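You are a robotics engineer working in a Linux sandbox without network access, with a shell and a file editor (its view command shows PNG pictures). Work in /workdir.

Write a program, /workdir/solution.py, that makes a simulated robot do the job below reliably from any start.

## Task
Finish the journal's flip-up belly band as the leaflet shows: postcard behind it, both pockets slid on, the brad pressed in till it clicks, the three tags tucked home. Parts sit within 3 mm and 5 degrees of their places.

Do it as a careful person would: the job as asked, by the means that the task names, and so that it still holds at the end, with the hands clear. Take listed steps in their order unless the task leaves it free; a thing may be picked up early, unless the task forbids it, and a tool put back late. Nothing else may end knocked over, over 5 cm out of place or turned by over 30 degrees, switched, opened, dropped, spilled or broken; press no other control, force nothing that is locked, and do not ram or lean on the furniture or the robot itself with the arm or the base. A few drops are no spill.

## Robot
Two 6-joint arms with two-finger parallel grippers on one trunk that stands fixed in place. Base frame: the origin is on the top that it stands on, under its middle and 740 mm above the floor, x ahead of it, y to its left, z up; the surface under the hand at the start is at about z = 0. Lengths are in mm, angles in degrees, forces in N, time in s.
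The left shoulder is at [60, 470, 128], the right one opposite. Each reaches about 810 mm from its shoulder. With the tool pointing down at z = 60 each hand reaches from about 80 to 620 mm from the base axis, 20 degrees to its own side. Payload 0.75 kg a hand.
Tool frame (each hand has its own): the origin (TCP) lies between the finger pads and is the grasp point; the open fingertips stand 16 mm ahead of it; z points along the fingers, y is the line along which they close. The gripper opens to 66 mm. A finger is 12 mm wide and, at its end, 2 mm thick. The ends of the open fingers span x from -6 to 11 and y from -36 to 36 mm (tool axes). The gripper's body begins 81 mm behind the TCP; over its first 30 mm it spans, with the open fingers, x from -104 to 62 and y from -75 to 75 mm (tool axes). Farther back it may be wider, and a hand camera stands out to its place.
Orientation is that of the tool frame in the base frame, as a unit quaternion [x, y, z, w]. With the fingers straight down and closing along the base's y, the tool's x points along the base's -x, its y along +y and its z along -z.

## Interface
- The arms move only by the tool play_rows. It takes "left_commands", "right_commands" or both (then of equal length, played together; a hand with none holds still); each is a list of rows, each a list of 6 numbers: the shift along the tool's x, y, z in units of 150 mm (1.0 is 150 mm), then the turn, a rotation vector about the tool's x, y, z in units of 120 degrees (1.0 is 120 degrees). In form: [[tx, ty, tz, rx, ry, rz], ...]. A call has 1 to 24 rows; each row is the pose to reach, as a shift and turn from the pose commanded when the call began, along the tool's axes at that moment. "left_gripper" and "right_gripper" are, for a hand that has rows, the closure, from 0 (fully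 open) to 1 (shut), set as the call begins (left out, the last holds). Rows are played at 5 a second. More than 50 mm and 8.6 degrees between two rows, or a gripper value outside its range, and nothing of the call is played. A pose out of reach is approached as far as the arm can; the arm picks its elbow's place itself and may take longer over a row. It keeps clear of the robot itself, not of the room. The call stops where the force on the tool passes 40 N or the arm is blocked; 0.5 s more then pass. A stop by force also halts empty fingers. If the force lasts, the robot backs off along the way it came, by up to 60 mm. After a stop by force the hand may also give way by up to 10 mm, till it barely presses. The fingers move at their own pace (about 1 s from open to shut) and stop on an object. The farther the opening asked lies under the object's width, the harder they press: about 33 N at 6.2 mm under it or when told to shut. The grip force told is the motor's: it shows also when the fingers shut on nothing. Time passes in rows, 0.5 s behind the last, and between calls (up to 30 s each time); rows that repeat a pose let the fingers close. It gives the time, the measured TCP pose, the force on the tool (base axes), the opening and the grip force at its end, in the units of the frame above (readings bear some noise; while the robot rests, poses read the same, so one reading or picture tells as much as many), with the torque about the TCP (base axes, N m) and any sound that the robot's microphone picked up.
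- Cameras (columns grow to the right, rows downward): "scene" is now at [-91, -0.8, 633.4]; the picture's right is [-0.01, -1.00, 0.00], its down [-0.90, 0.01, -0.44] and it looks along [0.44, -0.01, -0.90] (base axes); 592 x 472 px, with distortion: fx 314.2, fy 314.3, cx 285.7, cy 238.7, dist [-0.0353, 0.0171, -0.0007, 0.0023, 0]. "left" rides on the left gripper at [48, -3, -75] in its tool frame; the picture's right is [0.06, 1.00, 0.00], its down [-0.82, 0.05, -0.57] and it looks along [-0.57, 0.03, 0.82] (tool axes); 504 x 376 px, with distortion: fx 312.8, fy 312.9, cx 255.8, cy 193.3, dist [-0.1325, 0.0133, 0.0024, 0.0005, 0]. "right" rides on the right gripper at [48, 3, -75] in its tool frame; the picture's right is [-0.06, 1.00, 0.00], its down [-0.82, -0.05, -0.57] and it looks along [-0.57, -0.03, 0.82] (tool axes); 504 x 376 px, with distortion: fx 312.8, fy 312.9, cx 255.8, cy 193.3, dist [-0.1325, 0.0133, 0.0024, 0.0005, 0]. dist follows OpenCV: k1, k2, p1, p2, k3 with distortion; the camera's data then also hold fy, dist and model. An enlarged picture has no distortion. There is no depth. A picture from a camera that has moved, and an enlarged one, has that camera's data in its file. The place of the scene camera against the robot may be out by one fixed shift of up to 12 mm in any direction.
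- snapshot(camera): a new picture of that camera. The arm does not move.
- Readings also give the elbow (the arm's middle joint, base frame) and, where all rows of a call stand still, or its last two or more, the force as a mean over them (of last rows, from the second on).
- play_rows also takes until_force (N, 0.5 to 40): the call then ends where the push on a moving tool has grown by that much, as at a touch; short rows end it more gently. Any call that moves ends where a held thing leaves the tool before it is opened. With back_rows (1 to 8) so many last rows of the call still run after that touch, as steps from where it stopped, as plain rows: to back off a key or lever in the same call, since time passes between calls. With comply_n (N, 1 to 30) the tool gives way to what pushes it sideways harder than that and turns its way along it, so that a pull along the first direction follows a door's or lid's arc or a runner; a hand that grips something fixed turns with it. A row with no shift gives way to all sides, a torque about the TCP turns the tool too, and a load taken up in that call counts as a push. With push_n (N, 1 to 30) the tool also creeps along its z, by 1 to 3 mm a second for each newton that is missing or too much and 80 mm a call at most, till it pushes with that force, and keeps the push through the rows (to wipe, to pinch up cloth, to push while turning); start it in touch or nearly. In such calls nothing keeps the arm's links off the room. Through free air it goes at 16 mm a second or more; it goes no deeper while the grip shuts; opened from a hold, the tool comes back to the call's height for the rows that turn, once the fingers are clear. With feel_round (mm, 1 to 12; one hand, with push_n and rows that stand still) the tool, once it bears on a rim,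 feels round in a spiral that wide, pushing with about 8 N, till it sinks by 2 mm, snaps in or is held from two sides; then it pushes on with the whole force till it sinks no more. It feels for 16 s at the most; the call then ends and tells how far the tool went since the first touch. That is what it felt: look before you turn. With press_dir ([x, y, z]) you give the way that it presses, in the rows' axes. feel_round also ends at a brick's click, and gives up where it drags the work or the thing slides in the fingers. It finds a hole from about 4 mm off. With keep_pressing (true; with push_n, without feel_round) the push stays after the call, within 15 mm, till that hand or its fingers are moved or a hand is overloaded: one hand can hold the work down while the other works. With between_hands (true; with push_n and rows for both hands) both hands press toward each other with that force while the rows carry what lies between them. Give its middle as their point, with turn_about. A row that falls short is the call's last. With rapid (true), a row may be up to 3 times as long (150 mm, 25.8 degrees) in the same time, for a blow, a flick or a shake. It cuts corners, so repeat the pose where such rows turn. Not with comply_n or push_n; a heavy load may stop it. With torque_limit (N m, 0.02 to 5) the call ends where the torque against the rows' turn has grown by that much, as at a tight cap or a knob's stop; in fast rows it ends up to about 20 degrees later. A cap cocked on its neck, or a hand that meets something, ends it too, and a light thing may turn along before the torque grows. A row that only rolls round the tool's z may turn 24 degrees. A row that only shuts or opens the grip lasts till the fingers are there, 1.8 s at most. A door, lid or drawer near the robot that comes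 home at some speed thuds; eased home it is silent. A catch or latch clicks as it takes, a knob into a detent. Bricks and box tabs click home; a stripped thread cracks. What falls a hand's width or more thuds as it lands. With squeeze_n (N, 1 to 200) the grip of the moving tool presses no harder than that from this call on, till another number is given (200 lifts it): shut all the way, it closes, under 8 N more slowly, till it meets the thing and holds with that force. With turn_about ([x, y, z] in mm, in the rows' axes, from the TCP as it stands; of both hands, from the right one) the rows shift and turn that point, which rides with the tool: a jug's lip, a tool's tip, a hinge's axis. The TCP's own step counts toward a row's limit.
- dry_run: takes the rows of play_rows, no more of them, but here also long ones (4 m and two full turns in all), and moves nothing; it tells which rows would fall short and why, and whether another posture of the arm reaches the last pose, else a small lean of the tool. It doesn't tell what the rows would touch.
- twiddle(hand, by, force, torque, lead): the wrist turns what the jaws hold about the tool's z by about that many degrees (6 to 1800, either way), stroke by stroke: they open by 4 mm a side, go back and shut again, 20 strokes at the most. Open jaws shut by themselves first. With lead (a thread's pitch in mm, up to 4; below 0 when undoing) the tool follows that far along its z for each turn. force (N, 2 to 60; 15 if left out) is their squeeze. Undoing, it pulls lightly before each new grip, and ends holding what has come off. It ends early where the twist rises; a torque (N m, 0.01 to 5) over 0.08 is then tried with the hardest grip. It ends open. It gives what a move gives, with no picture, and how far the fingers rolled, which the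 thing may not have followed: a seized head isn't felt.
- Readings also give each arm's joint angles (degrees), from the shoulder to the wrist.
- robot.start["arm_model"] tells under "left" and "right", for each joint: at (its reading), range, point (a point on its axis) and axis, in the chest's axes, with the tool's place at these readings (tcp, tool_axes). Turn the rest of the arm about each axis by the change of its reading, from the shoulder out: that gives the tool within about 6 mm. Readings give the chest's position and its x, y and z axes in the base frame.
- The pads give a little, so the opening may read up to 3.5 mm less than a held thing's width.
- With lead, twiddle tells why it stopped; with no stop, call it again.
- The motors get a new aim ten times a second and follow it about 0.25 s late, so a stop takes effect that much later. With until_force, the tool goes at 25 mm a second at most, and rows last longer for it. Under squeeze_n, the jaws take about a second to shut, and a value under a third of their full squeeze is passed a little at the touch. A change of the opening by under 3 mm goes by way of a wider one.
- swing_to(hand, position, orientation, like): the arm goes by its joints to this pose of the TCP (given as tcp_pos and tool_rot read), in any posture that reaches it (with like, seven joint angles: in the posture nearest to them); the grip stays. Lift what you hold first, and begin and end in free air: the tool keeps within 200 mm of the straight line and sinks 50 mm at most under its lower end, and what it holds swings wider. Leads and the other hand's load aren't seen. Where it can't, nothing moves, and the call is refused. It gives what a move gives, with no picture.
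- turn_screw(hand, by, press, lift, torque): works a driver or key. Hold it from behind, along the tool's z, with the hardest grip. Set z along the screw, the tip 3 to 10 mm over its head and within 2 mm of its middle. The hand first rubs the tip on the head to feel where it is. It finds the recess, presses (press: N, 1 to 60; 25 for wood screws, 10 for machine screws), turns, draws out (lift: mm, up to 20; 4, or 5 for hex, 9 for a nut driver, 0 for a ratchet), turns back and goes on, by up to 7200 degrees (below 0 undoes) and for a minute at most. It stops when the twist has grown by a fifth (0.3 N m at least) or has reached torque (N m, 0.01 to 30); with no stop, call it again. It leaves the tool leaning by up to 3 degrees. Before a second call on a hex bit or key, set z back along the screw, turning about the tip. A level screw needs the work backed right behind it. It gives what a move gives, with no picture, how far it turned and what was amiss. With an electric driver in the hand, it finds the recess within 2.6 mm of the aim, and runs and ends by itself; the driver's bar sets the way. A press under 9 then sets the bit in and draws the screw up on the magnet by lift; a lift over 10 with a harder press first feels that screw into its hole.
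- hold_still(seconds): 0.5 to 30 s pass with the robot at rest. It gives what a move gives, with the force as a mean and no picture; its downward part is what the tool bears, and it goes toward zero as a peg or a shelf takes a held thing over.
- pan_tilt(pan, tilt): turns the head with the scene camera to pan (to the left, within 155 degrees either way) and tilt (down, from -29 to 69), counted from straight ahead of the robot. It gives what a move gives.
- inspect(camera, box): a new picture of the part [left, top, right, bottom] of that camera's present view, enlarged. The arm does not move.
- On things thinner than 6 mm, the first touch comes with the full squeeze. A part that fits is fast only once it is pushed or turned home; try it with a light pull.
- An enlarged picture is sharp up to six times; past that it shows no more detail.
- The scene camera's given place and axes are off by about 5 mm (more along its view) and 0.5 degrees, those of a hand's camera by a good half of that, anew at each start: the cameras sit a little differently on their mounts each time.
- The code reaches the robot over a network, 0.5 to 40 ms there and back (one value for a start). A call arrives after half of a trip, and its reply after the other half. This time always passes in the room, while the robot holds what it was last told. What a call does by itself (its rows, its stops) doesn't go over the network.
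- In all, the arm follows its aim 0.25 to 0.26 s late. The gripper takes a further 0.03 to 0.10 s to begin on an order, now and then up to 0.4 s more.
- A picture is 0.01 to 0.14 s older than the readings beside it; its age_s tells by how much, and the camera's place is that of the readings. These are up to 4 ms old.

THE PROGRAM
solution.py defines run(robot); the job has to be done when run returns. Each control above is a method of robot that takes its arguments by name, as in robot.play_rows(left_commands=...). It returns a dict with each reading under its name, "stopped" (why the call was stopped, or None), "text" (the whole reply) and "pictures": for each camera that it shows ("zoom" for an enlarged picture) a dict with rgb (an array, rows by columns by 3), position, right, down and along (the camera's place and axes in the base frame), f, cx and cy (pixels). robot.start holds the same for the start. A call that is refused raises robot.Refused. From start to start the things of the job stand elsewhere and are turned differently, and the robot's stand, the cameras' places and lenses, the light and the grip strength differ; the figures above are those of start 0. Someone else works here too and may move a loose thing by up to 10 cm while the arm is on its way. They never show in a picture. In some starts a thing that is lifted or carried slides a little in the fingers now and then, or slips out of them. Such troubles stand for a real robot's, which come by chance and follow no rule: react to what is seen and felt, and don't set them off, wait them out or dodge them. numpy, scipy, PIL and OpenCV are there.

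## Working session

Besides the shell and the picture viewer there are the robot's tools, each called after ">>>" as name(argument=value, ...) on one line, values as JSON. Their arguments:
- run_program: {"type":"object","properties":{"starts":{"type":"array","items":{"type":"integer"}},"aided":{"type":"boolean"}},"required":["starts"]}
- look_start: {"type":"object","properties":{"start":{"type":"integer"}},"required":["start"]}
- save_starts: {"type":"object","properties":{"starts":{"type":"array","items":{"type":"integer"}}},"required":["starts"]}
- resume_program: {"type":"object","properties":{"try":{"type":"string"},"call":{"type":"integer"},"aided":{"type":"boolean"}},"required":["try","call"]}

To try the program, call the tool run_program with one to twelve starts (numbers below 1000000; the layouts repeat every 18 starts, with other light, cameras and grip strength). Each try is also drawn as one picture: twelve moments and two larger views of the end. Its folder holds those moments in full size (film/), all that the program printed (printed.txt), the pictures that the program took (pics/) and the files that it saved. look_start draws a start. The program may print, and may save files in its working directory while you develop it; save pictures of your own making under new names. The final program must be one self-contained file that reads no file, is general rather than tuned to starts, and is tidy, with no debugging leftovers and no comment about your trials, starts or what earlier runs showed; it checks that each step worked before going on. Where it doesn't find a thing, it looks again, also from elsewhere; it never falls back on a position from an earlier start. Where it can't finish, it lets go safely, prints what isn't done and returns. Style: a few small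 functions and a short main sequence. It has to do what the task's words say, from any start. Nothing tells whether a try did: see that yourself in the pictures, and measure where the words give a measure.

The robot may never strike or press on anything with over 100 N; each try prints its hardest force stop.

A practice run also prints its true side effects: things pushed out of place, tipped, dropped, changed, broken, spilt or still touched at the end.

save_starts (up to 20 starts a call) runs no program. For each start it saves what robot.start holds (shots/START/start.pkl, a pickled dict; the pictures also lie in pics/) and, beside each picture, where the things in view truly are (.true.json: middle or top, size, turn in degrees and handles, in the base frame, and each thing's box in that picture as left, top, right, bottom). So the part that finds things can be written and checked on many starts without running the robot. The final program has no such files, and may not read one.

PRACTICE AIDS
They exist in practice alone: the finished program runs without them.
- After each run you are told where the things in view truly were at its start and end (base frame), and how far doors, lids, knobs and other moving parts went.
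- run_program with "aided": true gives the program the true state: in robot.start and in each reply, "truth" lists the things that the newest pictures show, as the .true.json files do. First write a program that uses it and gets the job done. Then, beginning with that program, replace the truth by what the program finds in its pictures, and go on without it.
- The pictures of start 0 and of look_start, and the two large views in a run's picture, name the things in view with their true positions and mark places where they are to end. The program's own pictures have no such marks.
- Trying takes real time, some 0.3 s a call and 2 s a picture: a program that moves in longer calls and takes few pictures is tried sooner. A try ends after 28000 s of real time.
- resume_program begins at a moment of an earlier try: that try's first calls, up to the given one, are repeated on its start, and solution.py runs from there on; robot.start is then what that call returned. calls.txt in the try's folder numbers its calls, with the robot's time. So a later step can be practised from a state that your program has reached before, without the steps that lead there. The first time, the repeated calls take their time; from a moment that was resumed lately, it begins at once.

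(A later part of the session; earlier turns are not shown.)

```bash
cd /workdir; cat src/e_task.py
```

```text
# ---------------------------------------------------------------- the job's measures

def on_band(v, lift=0):
    """A pocket's pose on the band, the band being lifted by so many degrees."""
    return at(60, 106, 27.5, roll=-lift) @ at(0, v - 106, -2.9)


# The parts in the leaflet's order: what each goes on or into, and its place there.
# The journal's frame has x across the pages and y up them; a pocket's has x towards its mouth.
PAGE, MOUTH, TUCKED = 22, -140.5, at(14, 0, 5.8)
HOMES = {
    'postcard': ('journal', at(60, 5, PAGE)),
    'rose pocket': ('journal', on_band(50)),
    'blue pocket': ('journal', on_band(-40)),
    'brad': ('journal', at(60, -94, 32.3)),
    'kraft tag': ('rose pocket', TUCKED),
    'striped tag': ('blue pocket', TUCKED),
    'dotted tag': ('green pocket', TUCKED),
    'green pocket': ('journal', GREEN_POCKET),
}
ON_BAND = ('rose pocket', 'blue pocket')
LEAFLET = np.c_[box(400, 900, -90, 900), [PAGE] * 4]  # the part of the table that it may stand on or hide
ROUGHLY, LEVEL, FLAT = spread(4, 4, 1, 2), spread(2, 0.4, 0.3, 1.5), spread(2, 2, 0.03, 2)
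PARKED = {'left': at(190, 400, 250, yaw=-30), 'right': at(190, -430, 250, yaw=30)}


class Desk:
    """The robot and what it knows of the things."""

    def __init__(self, robot):
        self.robot, self.scene = robot, Camera(robot, 'scene')
        self.sounds = []                            # those of the brad's catch, as it takes or lets go
        self.left, self.right = Arm(robot, 'left', self.sounds), Arm(robot, 'right', self.sounds)
        self.outlook = None                         # the scene camera's place
        self.where = {}                             # poses as last seen
        self.laid = {'green pocket': GREEN_POCKET}  # poses of started parts, on what they go on or into
        self.hold = None                            # the part that is in a hand
        self.tried = collections.defaultdict(list)  # grasps that were tried on a part since it was last held
        self.folded = False

    def has_clicked(self):
        return bool(self.sounds) and self.sounds[-1] != 'pop'

    def follow_journal(self):
        for name, (base, _) in [('green pocket', HOMES['green pocket']), *HOMES.items()]:
            if name in self.laid:
                self.where[name] = self.where[base] @ self.laid[name]

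    def seat(self, name):
        """The pose to steer a part by. A pocket slides along the band, so its tag must lead it back to its place."""
        base = HOMES[name][0]
        astray = (inv(self.where[base]) @ self.where['journal'] @ HOMES[base][1])[1, 3] if base in ON_BAND else 0
        lead = astray + 2 * np.sign(astray) if abs(astray) > 1.2 else astray / 2  # a tag has 2 mm of play each way
        return self.where[base] @ at(0, np.clip(lead, -6, 6))

    def misplacement(self, name):
        """How far a started part is off its place, and so its pocket if it has one (mm; 1.5 degrees count as 1)."""
        base, place = HOMES[name]
        offs = [inv(place) @ self.laid[name]]
        if base in ON_BAND:
            pocket_off = inv(HOMES[base][1]) @ self.laid[base]
            offs += [pocket_off, inv(place) @ pocket_off @ self.laid[name]]
        return max(max(norm(off[:2, 3]), abs(yaw_of(off)) / 1.5) for off in offs)

    def covers(self, name, T):
        """What may hide some of the postcard or of a tag that lies at T."""
        base, place = HOMES.get(name, (None, None))
        if not name.endswith(('card', 'tag')) or base not in ('journal', *self.laid):
            return []
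        off = inv(self.where[base] @ place) @ T
        x, y, z = off[:3, 3]
        if abs(x) > (80 if name == 'postcard' else 46) or abs(y) > 15 or z > 12 or abs(yaw_of(off)) > 25:
            return []
        if name != 'postcard':
            return [apply(self.where[base], LID)]
        above = [body(SHAPES[other], self.where[other]) for other in self.laid if other not in (name, 'green pocket')]
        return above + [body(BAND, self.where['journal'])] if self.folded else []


# ---------------------------------------------------------------- finding things

def look_for(desk, name, camera, place, doubt=spread(5, 0.5, 0.3, 3)):
    """Seek a thing about its last place, then on its own side, then all over the table; None if it isn't there."""
    shape, height, best = SHAPES[name], 15 if name in HOMES else 0, (None, 0.55)
    areas = [(at(270, 70 if name == 'journal' else -200, height), 170, 180), (at(270, -20, height), 380, 180)]
    if name in desk.where:
        areas.insert(0, (at(*desk.where[name][:2, 3], height, yaw_of(desk.where[name])), 110, 24))
    for middle, reach, turn in areas:
        wide = camera.picture(place, middle[:3, 3], reach * 0.8 + norm(shape[:, :2], axis=1).max())
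        for _ in range(3):
            T, _ = search(wide, shape, middle, reach, turn)
            close = camera.picture(place, body(shape, T), 30).without(*desk.covers(name, T))
            found = locate(close, shape, T) if name in HOMES else refit_thick(close, shape, T, doubt)
            best = max(best, found, key=lambda x: x[1])
            if best[1] > 0.72:
                return best[0]
            wide = wide.without(0.8 * body(shape, T) + 0.2 * T[:3, 3])
        if best[1] > 0.66:
            break
    return best[0]


def survey(desk, name):
    """Find a thing with the scene camera or, failing that, with a hand's camera from high up."""
    T = look_for(desk, name, desk.scene, desk.outlook)
    for arm in (desk.right, desk.left):
        if T is None:
            arm.hop(at(250, -300 * arm.sign, 200, 80 * arm.sign))
            T = look_for(desk, name, arm.camera, arm.hand @ arm.eye, ROUGHLY)
            park(arm)
    if T is None:
        raise Trouble(f'the {name} is not to be seen')
    desk.where[name] = T
    return T


def observe(desk, arm, name, hiding=(), doubt=spread(2, 2, 1, 2), near=None, shape=None):
    """Measure a thing with a hand's camera, looking round about if it is not quite where it was."""
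    shape, T = SHAPES[name] if shape is None else shape, desk.where[name]
    if name == 'brad':  # one view tells little of its tilt and distance
        doubt = spread(4, 3, 0.3, 0.3)
    if name == 'green pocket':  # or of this one's, which lies level on the page
        T, doubt = at(*T[:2, 3], GREEN_POCKET[2, 3], yaw_of(T)), spread(3, 0.05, 0.03, 1.5)
    hiding, reach = [*hiding, *desk.covers(name, T)], 1.5 * doubt[0, 0] ** 0.5
    picture = arm.picture(body(shape, T) if near is None else near, 4 * reach).without(*hiding)
    found, support = refit(picture, shape, T, doubt, reach, enough=0.78 if name == 'journal' else 0.6)
    is_loose = name not in ('journal', 'brad', *desk.laid)
    if support < (0.68 if is_loose else 0.5):
        picture = arm.picture(body(shape, T), 50).without(*hiding)
        T = spot(picture, BRASS, T, 25) if shape is brad else search(picture, shape, T, 50, 12)[0]
        T, better = locate(picture, shape, T) if is_loose else refit(picture, shape, T, 4 * doubt, 6)
        found, support = (T, better) if better > max(0.6, support + 0.08) else (found, support)
    if support < 0.4:
        raise Trouble(f'the {name} is not where it was')
    desk.where[name] = on_sight_line(picture, found, desk.where[name]) if name == 'brad' else found
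    return desk.where[name]


def gauge(desk, name):
    """Measure a started part on the journal, from the scene camera's view of both; None if it doesn't show there."""
    park(desk.left)
    park(desk.right)
    J, (base, place) = survey(desk, 'journal'), HOMES[name]
    desk.follow_journal()
    off = inv(place) @ desk.laid[name]
    T = J @ place @ at(*off[:2, 3], 0, yaw_of(off))
    picture = desk.scene.picture(desk.outlook, body(SHAPES[name], T), 20).without(*desk.covers(name, T))
    T, support = refit(picture, SHAPES[name], T, spread(3, 0.05, 0.05, 2), 5, enough=0.6)
    if support > 0.4:
        desk.laid[name] = inv(J) @ T
        desk.follow_journal()
        return desk.laid[name]
    return None


def is_over_journal(desk, points, margin=0):
    return (abs(apply(inv(desk.where['journal']), points)[..., :2]) < 120 + margin).all(-1)


def is_clear(desk, hand):
    """Whether the gripper's body is above all that lies on the table and keeps off the trunk and the wall."""
    corners = apply(hand, GRIPPER)
    return ((corners[:, 2] > np.where(is_over_journal(desk, corners, 15), 45, 31)).all()
            and norm(corners[:, :2], axis=1).min() > 55 and corners[:, 0].max() < max(hand[0, 3] + 5, 500))


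def fit_brad(pictures, spots):
    """The brad's pose, however it lies, and its support, from pictures and the spot where it shows in each."""
    best = None, 0
    for tilt, yaw in [(0, 0), (180, 0)] + [(tilt, yaw) for tilt in (30, 90, 135) for yaw in range(0, 360, 45)]:
        middles = [fit([picture], brad, at(*point, yaw, tilt), spread(4, 4, 8, 8), 6)[0][:3, 3]
                   for picture, point in zip(pictures, meeting(pictures, spots)[1])]
        centred = [copy.copy(picture) for picture in pictures]
        for picture, middle in zip(centred, middles):
            picture.camera = pose(-middle) @ picture.camera
        turned, support = fit(centred, brad, at(yaw=yaw, pitch=tilt), spread(2, 2, 15, 15), 2)
        support += 0.08 * (tilt == 0)  # upright, its pin may be out of sight in a hole
        best = max(best, (pose(meeting(pictures, middles)[0]) @ turned, support), key=lambda x: x[1])
    return best


def study_brad(desk, T, buttons):
    """Fit the brad to two low views of a spot, from the hand on that side."""
    arm, other = (desk.right, desk.left) if T[1, 3] < 70 else (desk.left, desk.right)
    park(other)
    hands = [at(*T[:2, 3], 55, arm.bearing(T) + turn) @ at(-35, pitch=lean)
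             for lean in (-35, -50) for turn in range(-60, 61, 15)]
    hands, pictures, spots = [hand for hand in hands if is_clear(desk, hand) and arm.reaches(hand)], [], []
    if not is_over_journal(desk, T[:3, 3], -8):  # the journal hides what lies close beside it
        hands = [hand for hand in hands if not is_over_journal(desk, (3 * T + hand @ arm.eye)[:3, 3] / 4)] or hands
    for side in (min, max) if hands else ():
        with contextlib.suppress(Trouble):
            arm.hop(side(hands, key=lambda hand: round(yaw_of(inv(at(yaw=arm.bearing(T))) @ hand))))
        spots.append(spot(arm.picture(T[:3, 3], 50).without(*buttons), BRASS, T, 26)[:3, 3])
        pictures.append(arm.picture(spots[-1], 22).without(*buttons))
    return fit_brad(pictures, spots) if hands else (None, 0)


def find_brad(desk):
    """Study the most brass-coloured spots in turn, other than the buttons and the leaflet's pictures;
    first where it was last, then about the journal and the board, then all over the table."""
    for name in ('board', 'dotted tag'):
        survey(desk, name)
    hiding = [body(SHAPES[name][-20:], T) for name, T in desk.where.items() if name.endswith(('card', 'tag'))]
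    buttons, areas = list(hiding), [(250, -140, 220), (250, -170, 380), (250, -140, 220), (250, 50, 380)]
    if 'brad' in desk.where:
        areas.insert(0, (*desk.where.pop('brad')[:2, 3], 15))
    for x, y, reach in areas:
        table = at(x, y, 17)
        picture = desk.scene.picture(desk.outlook, apply(table, rings((1.1 * reach, 0))), 0)
        T = spot(picture.without(*hiding, LEAFLET), BRASS, table, reach)
        found, support = study_brad(desk, T, buttons)
        if support > 0.7 or support > 0.55 and distance(found, desk.where['journal'] @ HOMES['brad'][1]) < 5:
            return found
        hiding.append(apply(T, rings((14, 0))))
        park(desk.left)
        park(desk.right)
    raise Trouble('the brad is not to be seen')


def free_stand(desk):
    """The postcard's stand, at the board's near end."""
    board = at(*desk.where['board'][:2, 3], 15, yaw_of(desk.where['board']))
    return min((board @ at(yaw=yaw) @ at(-30, -82) for yaw in (0, 180)), key=lambda T: T[0, 3])


def band_is_down(desk):
    J = desk.where['journal']
    picture = desk.scene.picture(desk.outlook, body(BAND, J), 15)
    desk.folded = bool(fit([picture], BAND, J, spread(1.5, 0.3, 0.1, 0.7), 3)[1] > 0.5)
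    return desk.folded


# ---------------------------------------------------------------- getting ready

def calibrate_eye(arm):
    """Find where the camera sits on the hand, from the open fingertips."""
    tips, hand = fingertips(33), arm.hand
    pictures = [arm.camera.picture(hand @ arm.eye, apply(hand, (0, y, 3)), 16) for y in (-33, 33)]
    T = hand
    for reach in (6, 1.5):
        T, support = fit(pictures, tips, T, spread(3, 3, 0.01, 0.01), reach)
    if support < 0.5:
        raise Trouble(f'the {arm.side} camera does not show the fingertips')
    arm.eye = inv(T) @ hand @ arm.eye


def sight_journal(desk, arm):
    """The hand's true pose, from a view of the whole journal; the hand may lean some degrees off."""
    J, hand, shape = desk.where['journal'], arm.hand, SHAPES['journal']
    picture, best = arm.picture(body(shape, J), 60), (0, None)
    for lean in [(0, 0)] + [(4 * np.cos(a), 4 * np.sin(a)) for a in np.arange(6) * np.pi / 3]:
        guess = moved(hand, np.radians([0, 0, 0, *lean, 0]))
        picture.camera = guess @ arm.eye
        T, _ = search(picture, shape, J, 45, 8)
        T, _ = fit([picture], shape, T, spread(8, 10, 4, 3), 12)
        T, support = fit([picture], shape, T, spread(3, 5, 2, 2), 2)
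        best = max(best, (support, J @ inv(T) @ guess), key=lambda x: x[0])
        if support > 0.75:
            break
    return best[1] if best[0] > 0.6 and distance(hand, best[1]) < 35 else None


def calibrate(desk, arm):
    """Find the errors of an arm's joint readings, from views of the journal."""
    sights, J = [], desk.where['journal']
    arm.offset, arm.shift = np.zeros(6), np.zeros(3)
    for u, v, z, yaw, pitch in [(60, -70, 150, 45, 0), (90, -30, 110, 90, -15), (60, -100, 90, 0, 0)]:
        goal = J @ at(arm.sign * u, v, z, 90 + arm.sign * yaw, pitch)
        if arm.angles(goal) is None or goal[0, 3] < 100:
            continue
        arm.move(goal)
        arm.glide(goal, within=2, patience=3)
        if not sights:
            calibrate_eye(arm)
        true = sight_journal(desk, arm)
        if true is None:
            continue
        sights.append((arm.q, true))

        def misses(x):
            off = [twist(pose(x[6:]) @ arm.chain(q + x[:6])[0] @ TIP, T) for q, T in sights]
            return np.r_[(off / np.repeat([0.6, 0.003], 3)).ravel(),
                         x / np.r_[np.radians([0.7, 0.6, 0.7, 2.3, 2, 2.6]), 8, 8, 3]]
        x = least_squares(misses, np.zeros(9), loss='soft_l1').x
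        arm.offset, arm.shift = x[:6], x[6:]
    park(arm)
    if norm((survey(desk, 'journal') - J)[:2, 3]) > 4:
        raise Trouble('the journal has been moved')
    if not sights:
        raise Trouble(f'the {arm.side} camera does not show the journal')


def park(arm):
    """Take a hand out of the way; by the joints, shoulder first, if it can't go straight."""
    if distance(arm.hand, PARKED[arm.side]) > 40:
        try:
            if arm.hand[2, 3] < 70:
                arm.move(raised(arm.hand, 75 - arm.hand[2, 3]))
            arm.move(PARKED[arm.side])
        except Trouble:
            arm.play(np.linspace(arm.q - np.radians([0, 14, 0, 0, 0, 0]), arm.angles(PARKED[arm.side]), 40))
            arm.move(PARKED[arm.side])


def get_ready(desk):
    """Take both hands out of the way and level the scene camera on the journal."""
    for arm in (desk.left, desk.right):
        if distance(arm.hand, PARKED[arm.side]) > 40:
            arm.move(at(-90) @ arm.hand)
            park(arm)
    desk.robot.pan_tilt(pan=0, tilt=58)
    desk.outlook = camera_place(desk.robot.snapshot(camera='scene')['pictures']['scene'])
    J = look_for(desk, 'journal', desk.scene, desk.outlook, spread(5, 15, 1, 3))
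    if J is None:
        raise Trouble('the journal is not to be seen')
    desk.where['journal'] = at(*J[:2, 3], 0, yaw_of(J))
    desk.outlook = desk.where['journal'] @ inv(J) @ desk.outlook
    desk.follow_journal()
    for name in set(SHAPES) - {'journal', 'green pocket', 'brad'}:
        T = look_for(desk, name, desk.scene, desk.outlook)
        if T is not None:
            desk.where[name] = T


def make_room(desk):
    """Ease the journal over if the right hand cannot reach across it, or get between it and the trunk."""
    for _ in range(4):
        J = survey(desk, 'journal')
        too_far, too_near = apply(J, (60, -100, 0))[1] - 75, 90 - apply(J, (60, -150, 0))[0]
        if too_far <= 0 and too_near <= 0:
            return
        heading, way = (0, too_far + 12) if too_far > 0 else (90, too_near + 8)
        start = J @ at(yaw=heading) @ at(-138, 0, 14)
        desk.left.hop(start, 100)
        desk.left.move(start @ at(23 + way), stride=4)
        desk.left.move(desk.left.hand @ at(-10))
        park(desk.left)
    raise Trouble('the journal is out of reach')


# ---------------------------------------------------------------- holding a part

class Hold:
    """A part in a hand; grasp is the pose on it that the hand was meant to take."""

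    def __init__(self, desk, arm, name, grasp):
        self.desk, self.arm, self.name, self.origin = desk, arm, name, desk.where[name]
        x, _, z = (inv(arm.hand) @ self.origin @ grasp)[:3, 3]
        self.inhand = at(x, 0, z) @ inv(grasp)

    @property
    def pose(self):
        return self.arm.hand @ self.inhand

    def hand_for(self, goal):
        return goal @ inv(self.inhand)

    def body(self):
        return body(SHAPES[self.name], self.pose)

    def check(self):
        """Measure how the part sits in the fingers."""
        if self.arm.opening < 1 or self.arm.grasp < 4:
            raise Trouble(f'the {self.name} is not in the fingers')
        covers = self.desk.covers(self.name, self.pose)
        picture = self.arm.picture(self.body(), 8).without(*covers)
        doubt = spread(1.5, 0.3, 0.05, 2) if covers else spread(1.5, 1.5, 2, 2)
        if self.name == 'brad':  # it can only turn between the pads, and that shows only from its side
            eye, axis = apply(inv(self.inhand), self.arm.eye[:3, 3]), self.arm.hand[:3, 1]
            doubt[3:, 3:] *= 1e-4
            doubt[3:, 3:] += np.radians(2) ** 2 * np.outer(axis, axis) * (norm(eye[:2]) > 0.6 * abs(eye[2]))
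        T, support = refit(picture, SHAPES[self.name], self.pose, doubt, 3, enough=0.6)
        if support < 0.4:
            raise Trouble(f'the {self.name} sits badly in the fingers')
        self.inhand = inv(self.arm.hand) @ (on_sight_line(picture, T, self.pose) if self.name == 'brad' else T)

    def sight(self, **view):
        """Measure the part in the fingers, then what it goes on or into; returns the pose of that."""
        self.check()
        base, hiding = HOMES[self.name][0], self.body()
        if self.name == 'postcard' and self.pose[2, 3] < PAGE + 12:  # this low it hides too much of the journal
            return self.desk.where[base]
        view['doubt'] = FLAT  # too few of the journal's edges show past the hand to tell its tilt
        if base != 'journal':
            P = self.desk.where[base]
            view = dict(doubt=LEVEL, near=apply(P, LID * (1.5, 1.5, 1)))
            hiding = apply(P, np.maximum(apply(inv(P), hiding), (22, -np.inf, -np.inf)))
        return observe(self.desk, self.arm, base, [hiding], **view)

    def lift(self):
        """Take the part up; a tag that may be caught in its pocket is drawn out first."""
        if self.name.endswith('tag') and self.desk.covers(self.name, self.pose):
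            P = self.desk.where[HOMES[self.name][0]]
            self.arm.move(pose(P[:3, 0] * (64 - (inv(P) @ self.pose)[0, 3])) @ self.arm.hand, stride=5)
        self.arm.lean(raised(self.arm.hand, 12), stride=4.1)
        self.arm.move(raised(self.arm.hand, 12))
        self.check()

    def carry(self, goal):
        """Carry the part just over what lies on its way, so that it would neither fall nor roll far."""
        points, hand = body(SHAPES[self.name], goal), self.hand_for(goal)
        others = np.vstack([body(SHAPES[name], T) for name, T in self.desk.where.items() if name != self.name])
        gaps = norm(others[:, None, :2] - np.linspace(self.pose[:2, 3], goal[:2, 3], 40), axis=2).min(1)
        top = others[gaps < norm(points - goal[:3, 3], axis=1).max() + 10, 2].max(initial=31)
        self.arm.hop(hand, hand[2, 3] + top + 9 - points[:, 2].min(), 8 if self.name == 'brad' else 18)

    def release(self):
        self.desk.where[self.name], self.desk.hold = self.pose, None
        self.arm.grip(min(self.arm.opening + 14, 66))
        self.arm.move(raised(self.arm.hand, 25), stride=6)
        self.arm.grip(66)

    def set_down(self, goal):
        self.carry(raised(goal, 10))
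        self.check()
        self.arm.glide(self.hand_for(raised(goal, 4)), within=1)
        self.arm.lean(self.hand_for(raised(goal, 0.5)))
        self.release()


def opening_for(name):
    return 66 if name in ON_BAND else 28


def has_room(desk, name, hand):
    """Whether the fingers, open for a part, keep off the table and the other things, and have not failed there."""
    profile = (6.5, 0, 0), (6.5, 4, 0), (10, 8, 10), (13, 13, 20), (16, 17, 32)
    tips = apply(hand, mirrored([(side * x, opening_for(name) / 2 + y, z) for x, y, z in profile for side in (-1, 1)]))
    if tips[:, 2].min() < 0 or any(distance(hand, other, 40) < 10 for other in desk.tried[name]):
        return False
    for other in set(desk.where) - {name, 'brad', 'green pocket'}:
        shape, points = SHAPES[other], apply(inv(desk.where[other]), tips)
        inside = (abs(points[:, :2]) < shape[:, :2].max(0) + 3).all(1)
        if (inside & (points[:, 2] < np.median(shape[:, 2]) - 2.5)).any():
            return False
    return True


def look_at(desk, arm, name, grasp):
    """Hold the open hand over a part and measure it."""
    desk.tried[name].append(desk.where[name] @ grasp)
    arm.hop(desk.where[name] @ grasp @ at(z=50))
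    return observe(desk, arm, name, doubt=ROUGHLY)


def take(desk, arm, name, grasp):
    """Close the hand on a part that it has looked at."""
    arm.move(desk.where[name] @ grasp @ at(z=18))
    goal = observe(desk, arm, name, doubt=FLAT if name in desk.laid else spread(2, 2, 1, 2)) @ grasp
    arm.grip(opening_for(name))
    arm.glide(goal @ at(z=10), within=1.2)
    arm.glide(goal @ at(z=3), within=0.8)
    arm.lean(goal, patience=2)
    if (inv(goal) @ arm.hand)[2, 3] > 3:
        raise Trouble(f'the fingers do not get down to the {name}')
    desk.tried[name].clear()
    desk.hold = Hold(desk, arm, name, grasp)
    arm.grip(0, 200 if name == 'brad' else 12 if name in ON_BAND else 15)
    return desk.hold
```

```bash
cd /workdir; cat src/f_steps.py
```

```text
# ---------------------------------------------------------------- the band

def fold_band(desk):
    """Tip the band over from behind with the shut fingers; from lower down if it has fallen back."""
    arm = desk.right
    for first in (120, 172, None):
        J = survey(desk, 'journal')
        if band_is_down(desk):
            return
        if first is None:
            raise Trouble('the band has not folded down')
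        points = [apply(J @ at(52, 106, 27.5, roll=-angle), (0, -110, 0)) for angle in range(first, 45, -12)]
        arcs = [[at(*point, heading, -55) for point in points] for heading in (90, 80, 70)]
        arc = next((arc for arc in arcs if arm.reaches(*arc)), arcs[0])
        aside = pose(J[:3, 0] * 70) @ arc[0]
        arm.grip(0)
        arm.hop(aside, 150)
        for goal in arc:
            arm.move(goal, stride=8)
        arm.move(pose(J[:3, 0] * 70 + (0, 0, 20)) @ arm.hand)
        arm.grip(66)
        park(arm)


# ---------------------------------------------------------------- the postcard, the pockets and the tags

def grip_for(desk, name):
    """The arm for a part, and its hand's pose on it, leaning as little as the reach allows (None if too far)."""
    arm, (base, place) = desk.left if name == 'dotted tag' else desk.right, HOMES[name]
    grasp = {'postcard': at(-42, 0, 5.5, 180), 'pocket': at(0, 0, 1.8, 90),
             'tag': at(28, 0, 5.5, 90 * arm.sign)}[name.split()[-1]]
    for lean in (-15, -22, -30) if name == 'postcard' else (0, -10, -20, -30):
        if arm.reaches(*(raised(T @ grasp @ at(pitch=lean), 25) for T in (desk.where[name], desk.where[base] @ place))):
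            return arm, grasp @ at(pitch=lean)
    return arm, None


def bring_over(desk, name):
    """Move a pocket or a tag that is out of reach or hemmed in to the postcard's empty stand."""
    survey(desk, 'board')
    goal = free_stand(desk) @ (at(-22, -10, yaw=135) if name == 'dotted tag' else at())
    if name.endswith('tag'):
        grasps = [at(28, 0, 5.5, yaw) for yaw in (-90, 90, 180, 0, 135, -135, 45, -45)]
    else:
        grasps = [at(x, 0, 6, yaw) for x in (-4, 8, -18) for yaw in (180, 0)] + [at(0, y, 3, 90) for y in (-17, 17)]
    for arm, lean, grasp in itertools.product((desk.right, desk.left), (0, -20), grasps):
        grasp = grasp @ at(pitch=lean)
        hands = [raised(T @ grasp, 25) for T in (desk.where[name], goal)]
        if arm.reaches(*hands) and tilt_of(hands[0]) < 35 and has_room(desk, name, desk.where[name] @ grasp):
            look_at(desk, arm, name, grasp)
            hold = take(desk, arm, name, grasp)
            hold.lift()
            hold.set_down(goal)
            return park(arm)


def lay_postcard(hold):
    """Lay the postcard on the page; if the band is down already, beside it, to go under it."""
    place = HOMES['postcard'][1] @ at(-72 * hold.desk.folded)
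    hold.carry(raised(hold.desk.where['journal'] @ place, 20))
    hold.arm.glide(hold.hand_for(raised(hold.sight() @ place, 4)), within=1)


def thread_pocket(hold):
    """Hold a pocket's channel before the band's tip and feel it on, from a little high to a little low."""
    desk, arm = hold.desk, hold.arm
    hold.carry(raised(desk.where['journal'] @ on_band(MOUTH - 10), 14))
    for _ in range(3):
        arm.glide(hold.hand_for(raised(hold.sight() @ on_band(MOUTH - 8), 1.5)), within=1)
        corner = apply(desk.where['journal'] @ at(z=PAGE), box(0, 120, -120, -30) @ np.eye(2, 3))
        J = hold.sight(near=corner, shape=np.vstack([SHAPES['journal'], BAND]))
        arm.glide(hold.hand_for(raised(J @ on_band(MOUTH - 2), 1.2)), within=0.7)
        for height in np.linspace(1.2, -1.8, 7):
            arm.lean(hold.hand_for(raised(J @ on_band(MOUTH + 5), height)), stride=20)
            if (inv(J) @ hold.pose)[1, 3] > MOUTH + 3:
                break
        if (inv(hold.sight()) @ hold.pose)[1, 3] > MOUTH + 2:
            return arm.lean(hold.hand_for(J @ on_band(MOUTH + 20, 0.3)))
    raise Trouble(f'the {hold.name} does not go onto the band')


def start_tag(hold):
    """Rest a tag's nose on its pocket's lip and push it into the slot."""
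    def nose_at(P, x, height):
        return hold.hand_for(P @ at(x, 0, 5.8 + height, pitch=-2) @ at(38))
    arm = hold.arm
    hold.carry(nose_at(hold.desk.where[HOMES[hold.name][0]], 27, 16) @ hold.inhand)
    for press in (1, 2, 0):
        arm.glide(nose_at(hold.sight(), 26, 5), within=1)
        P = hold.sight()
        arm.glide(nose_at(P, 24.5, 2.5), within=0.7)
        for x in (24, 20, 16, 12):
            arm.lean(nose_at(P, x, -press))
        P = hold.sight()
        if apply(inv(P) @ hold.pose, (-38, 0, 0))[0] < 16:
            return
        arm.lean(nose_at(P, 25, 1))
    raise Trouble(f'the {hold.name} does not go into its pocket')


def is_started(name, T, slack):
    """Whether a part with this pose, on what it goes on or into, only has to slide to its place."""
    off = inv(HOMES[name][1]) @ T
    x, y, z = off[:3, 3]
    inside = {'postcard': -75 < x < 12 and abs(y) < 12, 'pocket': abs(x) < 4 and T[1, 3] > MOUTH + 6,
              'tag': -6 < x < 40 and abs(y) < 5}[name.split()[-1]]
    return inside and abs(z) < slack and abs(yaw_of(off)) < 15 and tilt_of(off) < 6


def slide_home(hold):
    """Slide a started part to its place in stages, measuring it after each."""
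    desk, name, (base, place) = hold.desk, hold.name, HOMES[hold.name]
    desk.laid[name], seen = inv(desk.where[base]) @ hold.pose, []
    for stage in range(10):
        if base == 'journal' and desk.misplacement(name) < 10:  # from here little of the journal shows
            hold.check()
        else:
            hold.sight()
        B = desk.where[base]
        desk.laid[name], seen = inv(B) @ hold.pose, seen + [B]
        if distance(B, seen[max(stage - 1, 0)], 100) > (15 if base == 'journal' else 8):
            raise Trouble(f'the {name} drags the {base} along')
        if abs((inv(place) @ desk.laid[name])[0, 3]) < 8:
            B = desk.seat(name)
        x, y, z = apply(inv(B @ place), hold.pose[:3, 3])
        if norm((x, y, z / 2.5)) < 0.7 + 0.1 * stage:
            break
        if name.endswith('pocket'):
            short = min(y + 40, 0)
            goal = on_band(place[1, 3] + short, 2 if short < 0 else 0.3)
        else:
            short = np.sign(x) * max(abs(x) - 14, 0)
            goal = place @ at(short, 0, 0.5 + np.clip(z / 2, 0, 1.2))  # pressed down, it would drag the journal
        if abs(short) > 0:
            hold.arm.move(hold.hand_for(B @ goal), stride=5)
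        else:
            hold.arm.glide(hold.hand_for(B @ goal), within=0.6, patience=4, learn=0.15)
            if norm((x, y, z / 2.5)) < 1.2 + 0.2 * stage:
                break
    desk.laid[name] = inv(desk.where[base]) @ hold.pose
    hold.release()


def look_home(desk, arm, name, grasp):
    """Hold the open hand over a part's place and measure what it goes on or into."""
    base, place = HOMES[name]
    arm.hop(desk.where[base] @ place @ grasp @ at(z=50))
    observe(desk, arm, 'journal', doubt=4 * FLAT)
    desk.follow_journal()
    if base in ON_BAND:
        observe(desk, arm, base, doubt=LEVEL)


def examine(desk, arm, name, grasp):
    """Measure a part and its place, and note whether it is started there; the open hand stays over the part."""
    base = HOMES[name][0]
    anchor = base if name.endswith('tag') else name
    gauged = gauge(desk, anchor) if anchor in desk.laid and anchor != 'green pocket' else None
    if name.endswith('tag') or norm((desk.where[name] - desk.where['journal'])[:2, 3]) < 170:
        look_home(desk, arm, name, grasp)
    slack = 2.2 if desk.laid.pop(name, None) is None else 3.3
    T = look_at(desk, arm, name, grasp)
    if name == 'dotted tag' and desk.covers(name, T):
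        observe(desk, arm, base, near=apply(desk.where[base], LID * (1.5, 1.5, 1)))
    if gauged is not None:  # this tells best where the journal lies under the hand
        shift = (desk.where[anchor] - desk.where['journal'] @ gauged)[:2, 3]
        desk.where['journal'] = at(*shift * (norm(shift) < 8)) @ desk.where['journal']
    if base in ON_BAND:
        desk.laid[base] = inv(desk.where['journal']) @ desk.where[base]
    T = inv(desk.where[base]) @ T
    if is_started(name, T, slack):
        desk.laid[name] = at(*T[:3, 3], yaw_of(T))
        desk.where[name] = desk.where[base] @ desk.laid[name]


def place_part(desk, name):
    """Get a flat part to its place from wherever it is now, till the cameras find it there."""
    if name not in desk.laid:
        T = survey(desk, name)
        grasp = grip_for(desk, name)[1]
        if name == 'postcard':
            band_is_down(desk)
        elif not desk.covers(name, T) and (grasp is None or not has_room(desk, name, T @ grasp)):
            bring_over(desk, name)
    for tolerance in (2, 2, 2.4, 2.8) if name in desk.laid else (1.5, 1.7, 2, 2.4, 2.8):
        arm, grasp = grip_for(desk, name)
        if grasp is None:
            raise Trouble(f'the {name} is out of reach')
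        examine(desk, arm, name, grasp)
        if name in desk.laid and desk.misplacement(name) < tolerance:
            return
        hold = take(desk, arm, name, grasp)
        if name not in desk.laid:
            hold.lift()
            {'postcard': lay_postcard, 'pocket': thread_pocket, 'tag': start_tag}[name.split()[-1]](hold)
        slide_home(hold)
    raise Trouble(f'the {name} does not stay in its place')


# ---------------------------------------------------------------- the brad

def ways_to_take(desk, T):
    """Each way to take the brad at T: the arm, the brad's pose spun to suit, and the hand's pose on it.
    The fingers close across its head or, if it lies on its side, also from end to end."""
    headward = yaw_of(T @ at(pitch=-90))
    headings = (45, 0, 90, -45, 135, -90) if abs(T[2, 2]) > 0.9 else (headward, headward + 180)
    ways = []
    for lean, heading in itertools.product((-20, 0, 20, -35, 32, -45, -48, -51), headings):
        B = spun(T, heading)
        slant = np.radians(lean) - np.arctan2(*(at(yaw=-heading) @ B)[[0, 2], 2])
        ways.append((B, at(-2 * np.sin(slant), 0, 0.3 + 2 * np.sin(slant) ** 2, pitch=np.degrees(slant))))
    for lean, yaw in itertools.product((0, -20, 20, -35), (90, -90)) if abs(T[2, 2]) < 0.2 else ():
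        ways.append((spun(T, headward), at(2, 0, -3.5, pitch=-90) @ at(yaw=yaw, pitch=lean)))
    ways = [(arm, B, grasp) for arm in (desk.right, desk.left) for B, grasp in ways
            if is_clear(desk, B @ grasp) and arm.reaches(B @ grasp, B @ grasp @ at(z=50))]
    roomy = [(arm, B, grasp) for arm, B, grasp in ways if has_room(desk, 'brad', B @ grasp)]
    return roomy or ways[2 * len(desk.tried['brad']):]


def plan_for_brad(desk, T):
    """A way to take the brad, and its goal: the band's hole if the hand can right it in one go,
    or else the postcard's stand, where it is to lie as near to its side as the hand can turn it."""
    ways, hole = ways_to_take(desk, T), desk.where['journal'] @ HOMES['brad'][1]
    choices = [[hole @ at(yaw=yaw) for yaw in (135, 45, 90, 180, 0)]]
    for tilt in (90, 100, 135, 180):
        rest = raised(free_stand(desk), -body(brad, at(pitch=tilt))[:, 2].min())
        choices.append([rest @ at(yaw=yaw, pitch=tilt) @ at(yaw=spin) for yaw in (45, -90, 90, 0) for spin in (0, 180)])
    for goals in choices:
        for (arm, B, grasp), goal in itertools.product(ways, goals):
            if is_clear(desk, goal @ grasp) and arm.reaches(goal @ grasp, raised(goal @ grasp, 30)):
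                return arm, B, grasp, goal
    raise Trouble('the brad is out of reach')


def pick_up_brad(desk):
    """Take the brad so that it can go into the band's hole; returns the hold and its pose there."""
    for _ in range(4):
        arm, desk.where['brad'], grasp, goal = plan_for_brad(desk, find_brad(desk))
        park(desk.left if arm is desk.right else desk.right)
        look_at(desk, arm, 'brad', grasp)
        hold = take(desk, arm, 'brad', grasp)
        hold.lift()
        if tilt_of(goal) < 45:
            return hold, goal
        hold.set_down(goal)
        park(arm)
    raise Trouble('the brad cannot be turned upright')


def feel_for_hole(hold, place):
    """Lower the brad at a place on the journal, and press if its pin goes in; returns whether it did."""
    arm = hold.arm
    arm.glide(hold.hand_for(hold.sight() @ place @ at(z=15)), within=1)
    hole = hold.sight() @ place
    arm.glide(hold.hand_for(raised(hole, 12)))
    for height in range(9, -10, -2):
        arm.lean(hold.hand_for(raised(hole, height)), stride=20)
        above = (hold.pose - hole)[2, 3]
        if hold.desk.has_clicked() or above > height + 5.5:
            break
    return hold.desk.has_clicked() or above < 6


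def press_on_head(desk, arm):
    """Press the brad, which stands in the hole below the hand, with the shut fingertips."""
    hole = observe(desk, arm, 'journal', doubt=FLAT) @ HOMES['brad'][1]
    desk.where['brad'] = spun(hole, yaw_of(arm.hand))
    if distance(observe(desk, arm, 'brad'), hole) < 4:
        top = pose(hole[:3, 3] + (0, 0, 7), arm.hand[:3, :3]) @ at(4 * np.sign(arm.hand[2, 0]))
        arm.grip(0)
        arm.glide(raised(top, 5))
        for depth in range(0, 9, 2):
            if not desk.has_clicked():
                arm.lean(raised(top, -depth), stride=20)
        arm.move(raised(arm.hand, 20))


def press_brad(desk):
    """Take the brad by its head, find the band's hole with its pin and press till it clicks."""
    if desk.laid.pop('brad', None) is None or not desk.has_clicked():
        hold, goal = pick_up_brad(desk)
        place = inv(desk.where['journal']) @ goal
        hold.carry(raised(goal, 22))
        desk.sounds.clear()
        if not any(feel_for_hole(hold, place @ at(*off)) for off in [(0, 0), *circle(0, 0, 1.3, 4), (3, 0), (-3, 0)]):
            raise Trouble("the brad does not find the band's hole")
        hold.release()
        if not desk.has_clicked():
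            press_on_head(desk, hold.arm)
    if not desk.has_clicked():
        raise Trouble('the brad has not clicked in')
    desk.laid['brad'] = HOMES['brad'][1]


# ---------------------------------------------------------------- the whole job

def clear_hands(desk):
    """Leave a started part where it is and put any other back, then open and park both hands."""
    hold = desk.hold
    if hold is not None:
        try:
            hold.check()
            if hold.name not in desk.laid:
                hold.arm.move(raised(hold.arm.hand, 15))
                hold.set_down(hold.origin)
        except Trouble:
            desk.laid.pop(hold.name, None)
    if desk.hold is not None:
        hold.release()
    for arm in (desk.left, desk.right):
        if arm.opening < 60:
            arm.grip(66)
        park(arm)


def attempt(desk, step, *arguments):
    """Do a step; if it goes wrong, clear the hands and do it again from what is to be seen then."""
    mishaps = Trouble, desk.robot.Refused, ValueError, LookupError, cv2.error
    for _ in range(6):
        try:
            step(desk, *arguments)
            clear_hands(desk)
            return True
        except mishaps as trouble:
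            print(trouble)
            with contextlib.suppress(*mishaps):
                clear_hands(desk)
    return False


def finish(desk, name):
    clear_hands(desk)
    make_room(desk)
    desk.follow_journal()
    if name == 'band':
        fold_band(desk)
    elif name == 'brad':
        press_brad(desk)
    else:
        place_part(desk, name)


# The leaflet's order. A part that comes up again is looked at, and set right if later work has shifted it.
STEPS = ['postcard', 'band', 'rose pocket', 'blue pocket', 'postcard', 'rose pocket', 'brad',
         'kraft tag', 'striped tag', 'dotted tag', 'postcard', 'kraft tag', 'striped tag', 'brad']


def run(robot):
    desk, done = Desk(robot), {}
    if attempt(desk, get_ready) and all(attempt(desk, calibrate, arm) for arm in (desk.left, desk.right)):
        for name in STEPS:
            is_new = name not in done
            done[name] = attempt(desk, finish, name)
            if is_new and not done[name]:
                break
    missing = [name for name in dict.fromkeys(STEPS) if not done.get(name)]
    print('Not done: ' + ', '.join(missing) if missing else 'The belly band is finished.')
```

```bash
cd /workdir; cat lg.sh st.sh resume.sh build.sh; cat src/z_debug.py; ls runs | tail -15; ls runs/054_start152*
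```

```text
#!/bin/bash
# lg.sh RUN [from-call] [to-call] [pattern] : compact log
awk -v n=${2:-0} -v m=${3:-99999} '{c=substr($1,2)+0} c>=n && c<=m' $(ls -d /workdir/runs/$1* | head -1)/log.txt | grep -E "${4:-.}" | sed 's/  */ /g; s/\[ /[/g; s/ pic[0-9]*//; s/ [0-9]*s\]/]/; s/\. / /g; s/\.\]/]/g; s/ button tag//' | cut -c1-130
#!/bin/bash
# st.sh RUN from to : steps
awk -v a=$2 -v b=$3 '$1>=a && $1<=b' $(ls -d /workdir/runs/$1* | head -1)/steps.txt | sed 's/  */ /g; s/\[ /[/g; s/glide\/step/./; s/dq.*//' | cut -c1-150
#!/bin/bash
# resume.sh RUN LABEL extra.py : solution.py that goes on (go_on(desk) in extra.py) from that checkpoint
cd /workdir; ./build.sh $3
python - "$1" "$2" <<'PY'
import sys,glob,base64,pickle
f=glob.glob(f'/workdir/runs/{sys.argv[1]}*/state_{sys.argv[2]}.pkl')[0]; b=open(f,'rb').read()
open('/workdir/solution.py','a').write(f"\n_STATE = {base64.b64encode(b)!r}\n"); print(f.split('/')[3], 'call', pickle.loads(b)[0])
PY
#!/bin/bash
cd /workdir/src; if [ "$1" = final ]; then cat [a-y]_*.py > ../solution.py; else cat [a-y]_*.py z_debug.py $1 > ../solution.py; fi; python -m py_compile ../solution.py


# ======== debug layer (development only)
import pickle, time as _time, sys as _sys
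np.set_printoptions(precision=2, suppress=True, linewidth=200)
_log = open('log.txt', 'w'); _n = [0]; _calls = [0]; _t0 = _time.time(); _truth = {}
def desc(T): return np.r_[T[:3, 3], Rotation.from_matrix(T[:3, :3]).as_euler('ZYX', degrees=True)]
def log(*a): print(f'[{_calls[0]} {_time.time() - _t0:.0f}s]', *a, file=_log, flush=True)
_print = print
def print(*a, **k):
    _print(*[str(x)[:70] if isinstance(x, Exception) else x for x in a], **k)
    if 'file' not in k: log('PRINT', *a)
    if a and isinstance(a[0], Exception):
        import traceback; log('   WHERE', type(a[0]).__name__, '/'.join(f.name for f in traceback.extract_tb(a[0].__traceback__)[1:]))
_pinit = Picture.__init__
def _pi(self, data, camera):
    _pinit(self, data, camera); _n[0] += 1; self.n = _n[0]; self.rgb = data['rgb']
Picture.__init__ = _pi
_fit = fit; _fits = []
def fit(pictures, shape, T, doubt, reach):
    out = _fit(pictures, shape, T, doubt, reach)
    f = _sys._getframe(1); loc = f.f_code.co_name == 'locate'
    if loc and (reach > 3 or out[1] <= f.f_locals['best'][1] + 0.04): return out
    f = f.f_back if f.f_code.co_name in ('refit', 'locate') else f; name = f.f_locals.get('name') or getattr(f.f_locals.get('self'), 'name', '')
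    d = twist(T, out[0]); k = len(_fits)
    if f.f_code.co_name == 'fit_brad':
        if reach > 3: return out
        if out[1] <= max(f.f_locals['best'][1], 0.55): _print(f"   hyp {f.f_locals['tilt']} {f.f_locals['yaw']} {out[1]:.2f} tilt {tilt_of(out[0]):.0f}", file=_steplog); return out
    log(f'fit{k} pic{pictures[0].n} {f.f_code.co_name} {name} sup {out[1]:.2f} at', desc(out[0]).round(1), 'd', np.r_[d[:3], np.degrees(d[3:])].round(1))
    _fits.append(0)
    pickle.dump(dict(pics=[dict(rgb=p.rgb, f=p.f, cx=p.centre[0], cy=p.centre[1], camera=p.camera, mask=np.packbits(np.isnan(p.log[..., 0]))) for p in pictures], shape='brad' if shape is brad else shape, T0=T, T=out[0], sup=out[1], doubt=doubt, reach=reach, name=name, by=f.f_code.co_name), open(f'fit{k}.pkl', 'wb'))
    return out
_steplog = open('steps.txt', 'w')
_play = Arm.play
def _pl(self, commands, **o):
    before = self.hand; r = _play(self, commands, **o); f = _sys._getframe(1); q = f.f_locals.get('q') if f.f_code.co_name == 'step' else None
    line = f"{_calls[0]} {self.side[0]} {f.f_back.f_code.co_name}/{f.f_code.co_name} at {desc(self.hand).round(1)} w {self.opening:.1f} g {self.grasp:.0f} F {np.round(r[self.side + '_ft_force'], 1)}"
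    if q is not None:
        e = twist(pose(self.shift) @ self.chain(q + self.offset)[0] @ TIP, self.hand)
        line += f" err {e[:3].round(1)} dq {np.degrees(self.q - q).round(2)} bias {np.degrees(self.bias).round(2)}"
    _print(line, file=_steplog, flush=True); return r
Arm.play = _pl
def shot(arm, points, margin, name):
    p = arm.camera.picture(arm.hand @ arm.eye, points, margin)
    pickle.dump(dict(rgb=p.rgb, f=p.f, cx=p.centre[0], cy=p.centre[1], camera=p.camera), open(name + '.pkl', 'wb')); cv2.imwrite(name + '.png', p.rgb[..., ::-1])
class _Spy:
    def __init__(s, robot): s._r = robot; s.start = robot.start; s.Refused = robot.Refused
    def __getattr__(s, n):
        def call(**k):
            r = getattr(s._r, n)(**k); _calls[0] += 1
            head = r['text'].split('time:')[0].strip() if n == 'play_rows' else ''
            known = ('time', 'left', 'right', 'chest', 'head', 'stopped', 'text', 'truth', 'pictures')
            extra = {a: b for a, b in r.items() if not a.startswith(known)} if n == 'play_rows' else {}
            if head or extra: log('NOTE', head[:300], extra)
            for t in r.get('truth', []):
                v = (t['centre'], t.get('yaw'), t.get('tilt'), t.get('now'), t.get('foot_top_z'))
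                if _truth.get(t['name']) != v and n != 'play_rows':
                    if t['name'] in _truth: log('   true', t['name'], *[x for x in v if x is not None])
                    _truth[t['name']] = v
            return r
        return call
_CL = ('Desk', 'Arm', 'Camera', 'Hold')
def _plain(o, memo):
    if isinstance(o, _Spy): return ('#robot',)
    if type(o).__name__ in _CL:
        if id(o) in memo: return ('#ref', id(o))
        memo.add(id(o)); d = dict(o.__dict__)
        if 'lens' in d: d['lens'] = {k: (v.shape if k == 'rgb' else v) for k, v in d['lens'].items()}
        return ('#obj', type(o).__name__, id(o), {k: _plain(v, memo) for k, v in d.items()})
    return o
def _built(o, robot, memo):
    if isinstance(o, tuple) and o and isinstance(o[0], str) and o[0].startswith('#'):
        if o[0] == '#robot': return robot
        if o[0] == '#ref': return memo[o[1]]
        x = memo[o[2]] = object.__new__(globals()[o[1]])
        for k, v in o[3].items(): setattr(x, k, _built(v, robot, memo))
        if hasattr(x, 'lens'): x.lens['rgb'] = np.zeros(x.lens['rgb'], np.uint8)
        return x
    return o
def checkpoint(desk, label):
    pickle.dump((_calls[0], _plain(desk, set())), open(f'state_{label}.pkl', 'wb')); log('CHECKPOINT', label)
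_attempt = attempt
def attempt(desk, step, *a):
    ok = _attempt(desk, step, *a); label = a[0].split()[0] if a and isinstance(a[0], str) else a[0].side if a else step.__name__
    while label in _labels: label += '2'
    _labels.add(label); checkpoint(desk, label); return ok
_labels = set()
_fb = fit_brad
def fit_brad(views, spots):
    pickle.dump(dict(pics=[dict(rgb=p.rgb, f=p.f, cx=p.centre[0], cy=p.centre[1], camera=p.camera, mask=np.packbits(np.isnan(p.log[..., 0]))) for p in views], spots=spots), open(f'views{_calls[0]}.pkl', 'wb'))
    T, s = _fb(views, spots); log(f'BRAD {len(views)} sup {s:.2f}', spots[-1].round() if T is None else (T[:3, 3].round(1), round(tilt_of(T)), round(yaw_of(T @ at(pitch=-90))))); return T, s
_pfb = plan_for_brad
def plan_for_brad(desk, T):
    r = _pfb(desk, T); log('PLAN', r[0].side, 'take', desc(r[1] @ r[2]).round(), 'put', desc(r[3] @ r[2]).round(), 'tilt', round(tilt_of(r[3]))); return r
_sight = Hold.sight
def _si(self, *a, **k):
    J = _sight(self, *a, **k); log('  rel', self.name, desc(inv(J @ HOMES[self.name][1]) @ self.pose).round(1), _sys._getframe(1).f_code.co_name); return J
Hold.sight = _si
_isst = is_started
def is_started(name, T, slack):
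    r = _isst(name, T, slack); d = desc(inv(HOMES[name][1]) @ T)
    if r or norm(d[:2]) < 40: log('LOOK' if r else 'NOTSTARTED', name, d.round(1))
    return r
_gauge = gauge
def gauge(desk, name):
    r = _gauge(desk, name); log('GAUGE', name, None if r is None else desc(inv(HOMES[name][1]) @ r).round(1)); return r
_exa = examine
def examine(desk, arm, name, grasp):
    _exa(desk, arm, name, grasp)
    if name in desk.laid: log('MIS', name, round(desk.misplacement(name), 1))
_carry = Hold.carry; DROPS = []
def _ca(self, goal):
    if self.name in DROPS and tilt_of(goal) < 45 and norm((goal - self.pose)[:2, 3]) > 60:
        DROPS.remove(self.name); arm = self.arm
        def hop(g, height=75, stride=22):
            del arm.hop
            height = max(height, g[2, 3]); arm.move(raised(arm.hand, max(0, height - arm.hand[2, 3])))
            path = arm.path(raised(g, height - g[2, 3]), stride, 5); c = [arm.lead(q, b) for b, q in zip(path, path[1:])]
            k = np.random.default_rng(int(abs(arm.hand[0, 3]) * 1000)).uniform(0.05, 0.9); i = max(1, int(k * len(c)))
            arm.play(c[:i]); arm.play(c[i:i + 3], **{arm.side + '_gripper': 0})
            raise Trouble(f'DROP {self.name} at {k:.2f}')
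        arm.hop = hop
    _carry(self, goal)
Hold.carry = _ca
def rest(desk, *names):
    for n in names: attempt(desk, finish, n)
_run = run
def run(robot):
    if '_STATES' in globals(): globals()['_STATE'] = _STATES[min(_STATES, key=lambda t: abs(t - robot.start['time']))]
    if '_STATE' in globals():
        import base64
        _calls[0], st = pickle.loads(base64.b64decode(_STATE))
        desk = _built(st, _Spy(robot), {})
        desk.left.sounds = desk.right.sounds = desk.__dict__.setdefault('sounds', []); desk.__dict__.setdefault('tried', collections.defaultdict(list))
        try: go_on(desk)
        except Trouble as e: print('TROUBLE', e)
    else:
        log('TRUTH0', {a['name']: (a['centre'], a.get('yaw', 0)) for a in robot.start.get('truth', [])})
        try: _run(_Spy(robot))
        except Trouble as e: print('TROUBLE', e)
    log('end'); verdict(robot)
GOALS = {'fern postcard': (60, 5, 27, 0), 'rose pocket': (60, 50, 29, 0), 'blue pocket': (60, -40, 29, 0), 'brass brad': (60, -94, 29, None),
         'kraft button tag': (74, 50, 35, 0), 'striped button tag': (74, -40, 35, 0), 'dotted button tag': (-85.3, -60, 27, 180)}
def verdict(robot):
    if 'truth' not in robot.start: return
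    t = {x['name']: x for x in robot.snapshot(camera='scene')['truth']}
    if 'open journal' not in t: return
    J = at(*t['open journal']['centre'][:2], 0, t['open journal']['yaw']); out = []
    for n, g in GOALS.items():
        if n not in t: out.append(n.split()[0] + ' unseen'); continue
        e = apply(inv(J), t[n]['centre']) - g[:3]; y = 0 if g[3] is None else (t[n]['yaw'] - yaw_of(J) - g[3] + 90) % 180 - 90
        out.append(f"{n.split()[0]} -" if norm(e) > 30 else f"{n.split()[0]} {e[0]:.1f},{e[1]:.1f},{e[2]:.0f},{y:.0f}" + (' BAD' if norm(e) > 2.9 or abs(y) > 4 else ''))
    print('END', '; '.join(out), f'calls {_calls[0]}')
053_start139
053_start140
053_start141
054_start124
054_start128
054_start131
054_start139
054_start144
054_start147
054_start149
054_start151
054_start152
054_start154
054_start156
054_start161
calls.txt
film
film.png
fit0.pkl
fit1.pkl
fit10.pkl
fit100.pkl
fit101.pkl
fit102.pkl
fit103.pkl
fit104.pkl
fit105.pkl
fit11.pkl
fit12.pkl
fit13.pkl
fit14.pkl
fit15.pkl
fit16.pkl
fit17.pkl
fit18.pkl
fit19.pkl
fit2.pkl
fit20.pkl
fit21.pkl
fit22.pkl
fit23.pkl
fit24.pkl
fit25.pkl
fit26.pkl
fit27.pkl
fit28.pkl
fit29.pkl
fit3.pkl
fit30.pkl
fit31.pkl
fit32.pkl
fit33.pkl
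fit34.pkl
fit35.pkl
fit36.pkl
fit37.pkl
fit38.pkl
fit39.pkl
fit4.pkl
fit40.pkl
fit41.pkl
fit42.pkl
fit43.pkl
fit44.pkl
fit45.pkl
fit46.pkl
fit47.pkl
fit48.pkl
fit49.pkl
fit5.pkl
fit50.pkl
fit51.pkl
fit52.pkl
fit53.pkl
fit54.pkl
fit55.pkl
fit56.pkl
fit57.pkl
fit58.pkl
fit59.pkl
fit6.pkl
fit60.pkl
fit61.pkl
fit62.pkl
fit63.pkl
fit64.pkl
fit65.pkl
fit66.pkl
fit67.pkl
fit68.pkl
fit69.pkl
fit7.pkl
fit70.pkl
fit71.pkl
fit72.pkl
fit73.pkl
fit74.pkl
fit75.pkl
fit76.pkl
fit77.pkl
fit78.pkl
fit79.pkl
fit8.pkl
fit80.pkl
fit81.pkl
fit82.pkl
fit83.pkl
fit84.pkl
fit85.pkl
fit86.pkl
fit87.pkl
fit88.pkl
fit89.pkl
fit9.pkl
fit90.pkl
fit91.pkl
fit92.pkl
fit93.pkl
fit94.pkl
fit95.pkl
fit96.pkl
fit97.pkl
fit98.pkl
fit99.pkl
log.txt
pics
printed.txt
solution.py
state_band.pkl
state_get_ready.pkl
state_left.pkl
state_postcard.pkl
state_right.pkl
state_rose.pkl
steps.txt
```

```bash
cd /workdir; cat runs/054_start152*/printed.txt | cut -c1-200 | head -150
```

```text
the journal has been moved
the right arm was stopped (out of reach)
the right hand has met something
the right arm was stopped (out of reach)
the right hand has met something
the right hand has met something
the right arm was stopped (out of reach)
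Not done: rose pocket, blue pocket, brad, kraft tag, striped tag, dotted tag
END fern 0.5,0.2,0,0; rose -; blue -; brass -; kraft -; striped -; dotted - calls 412
```

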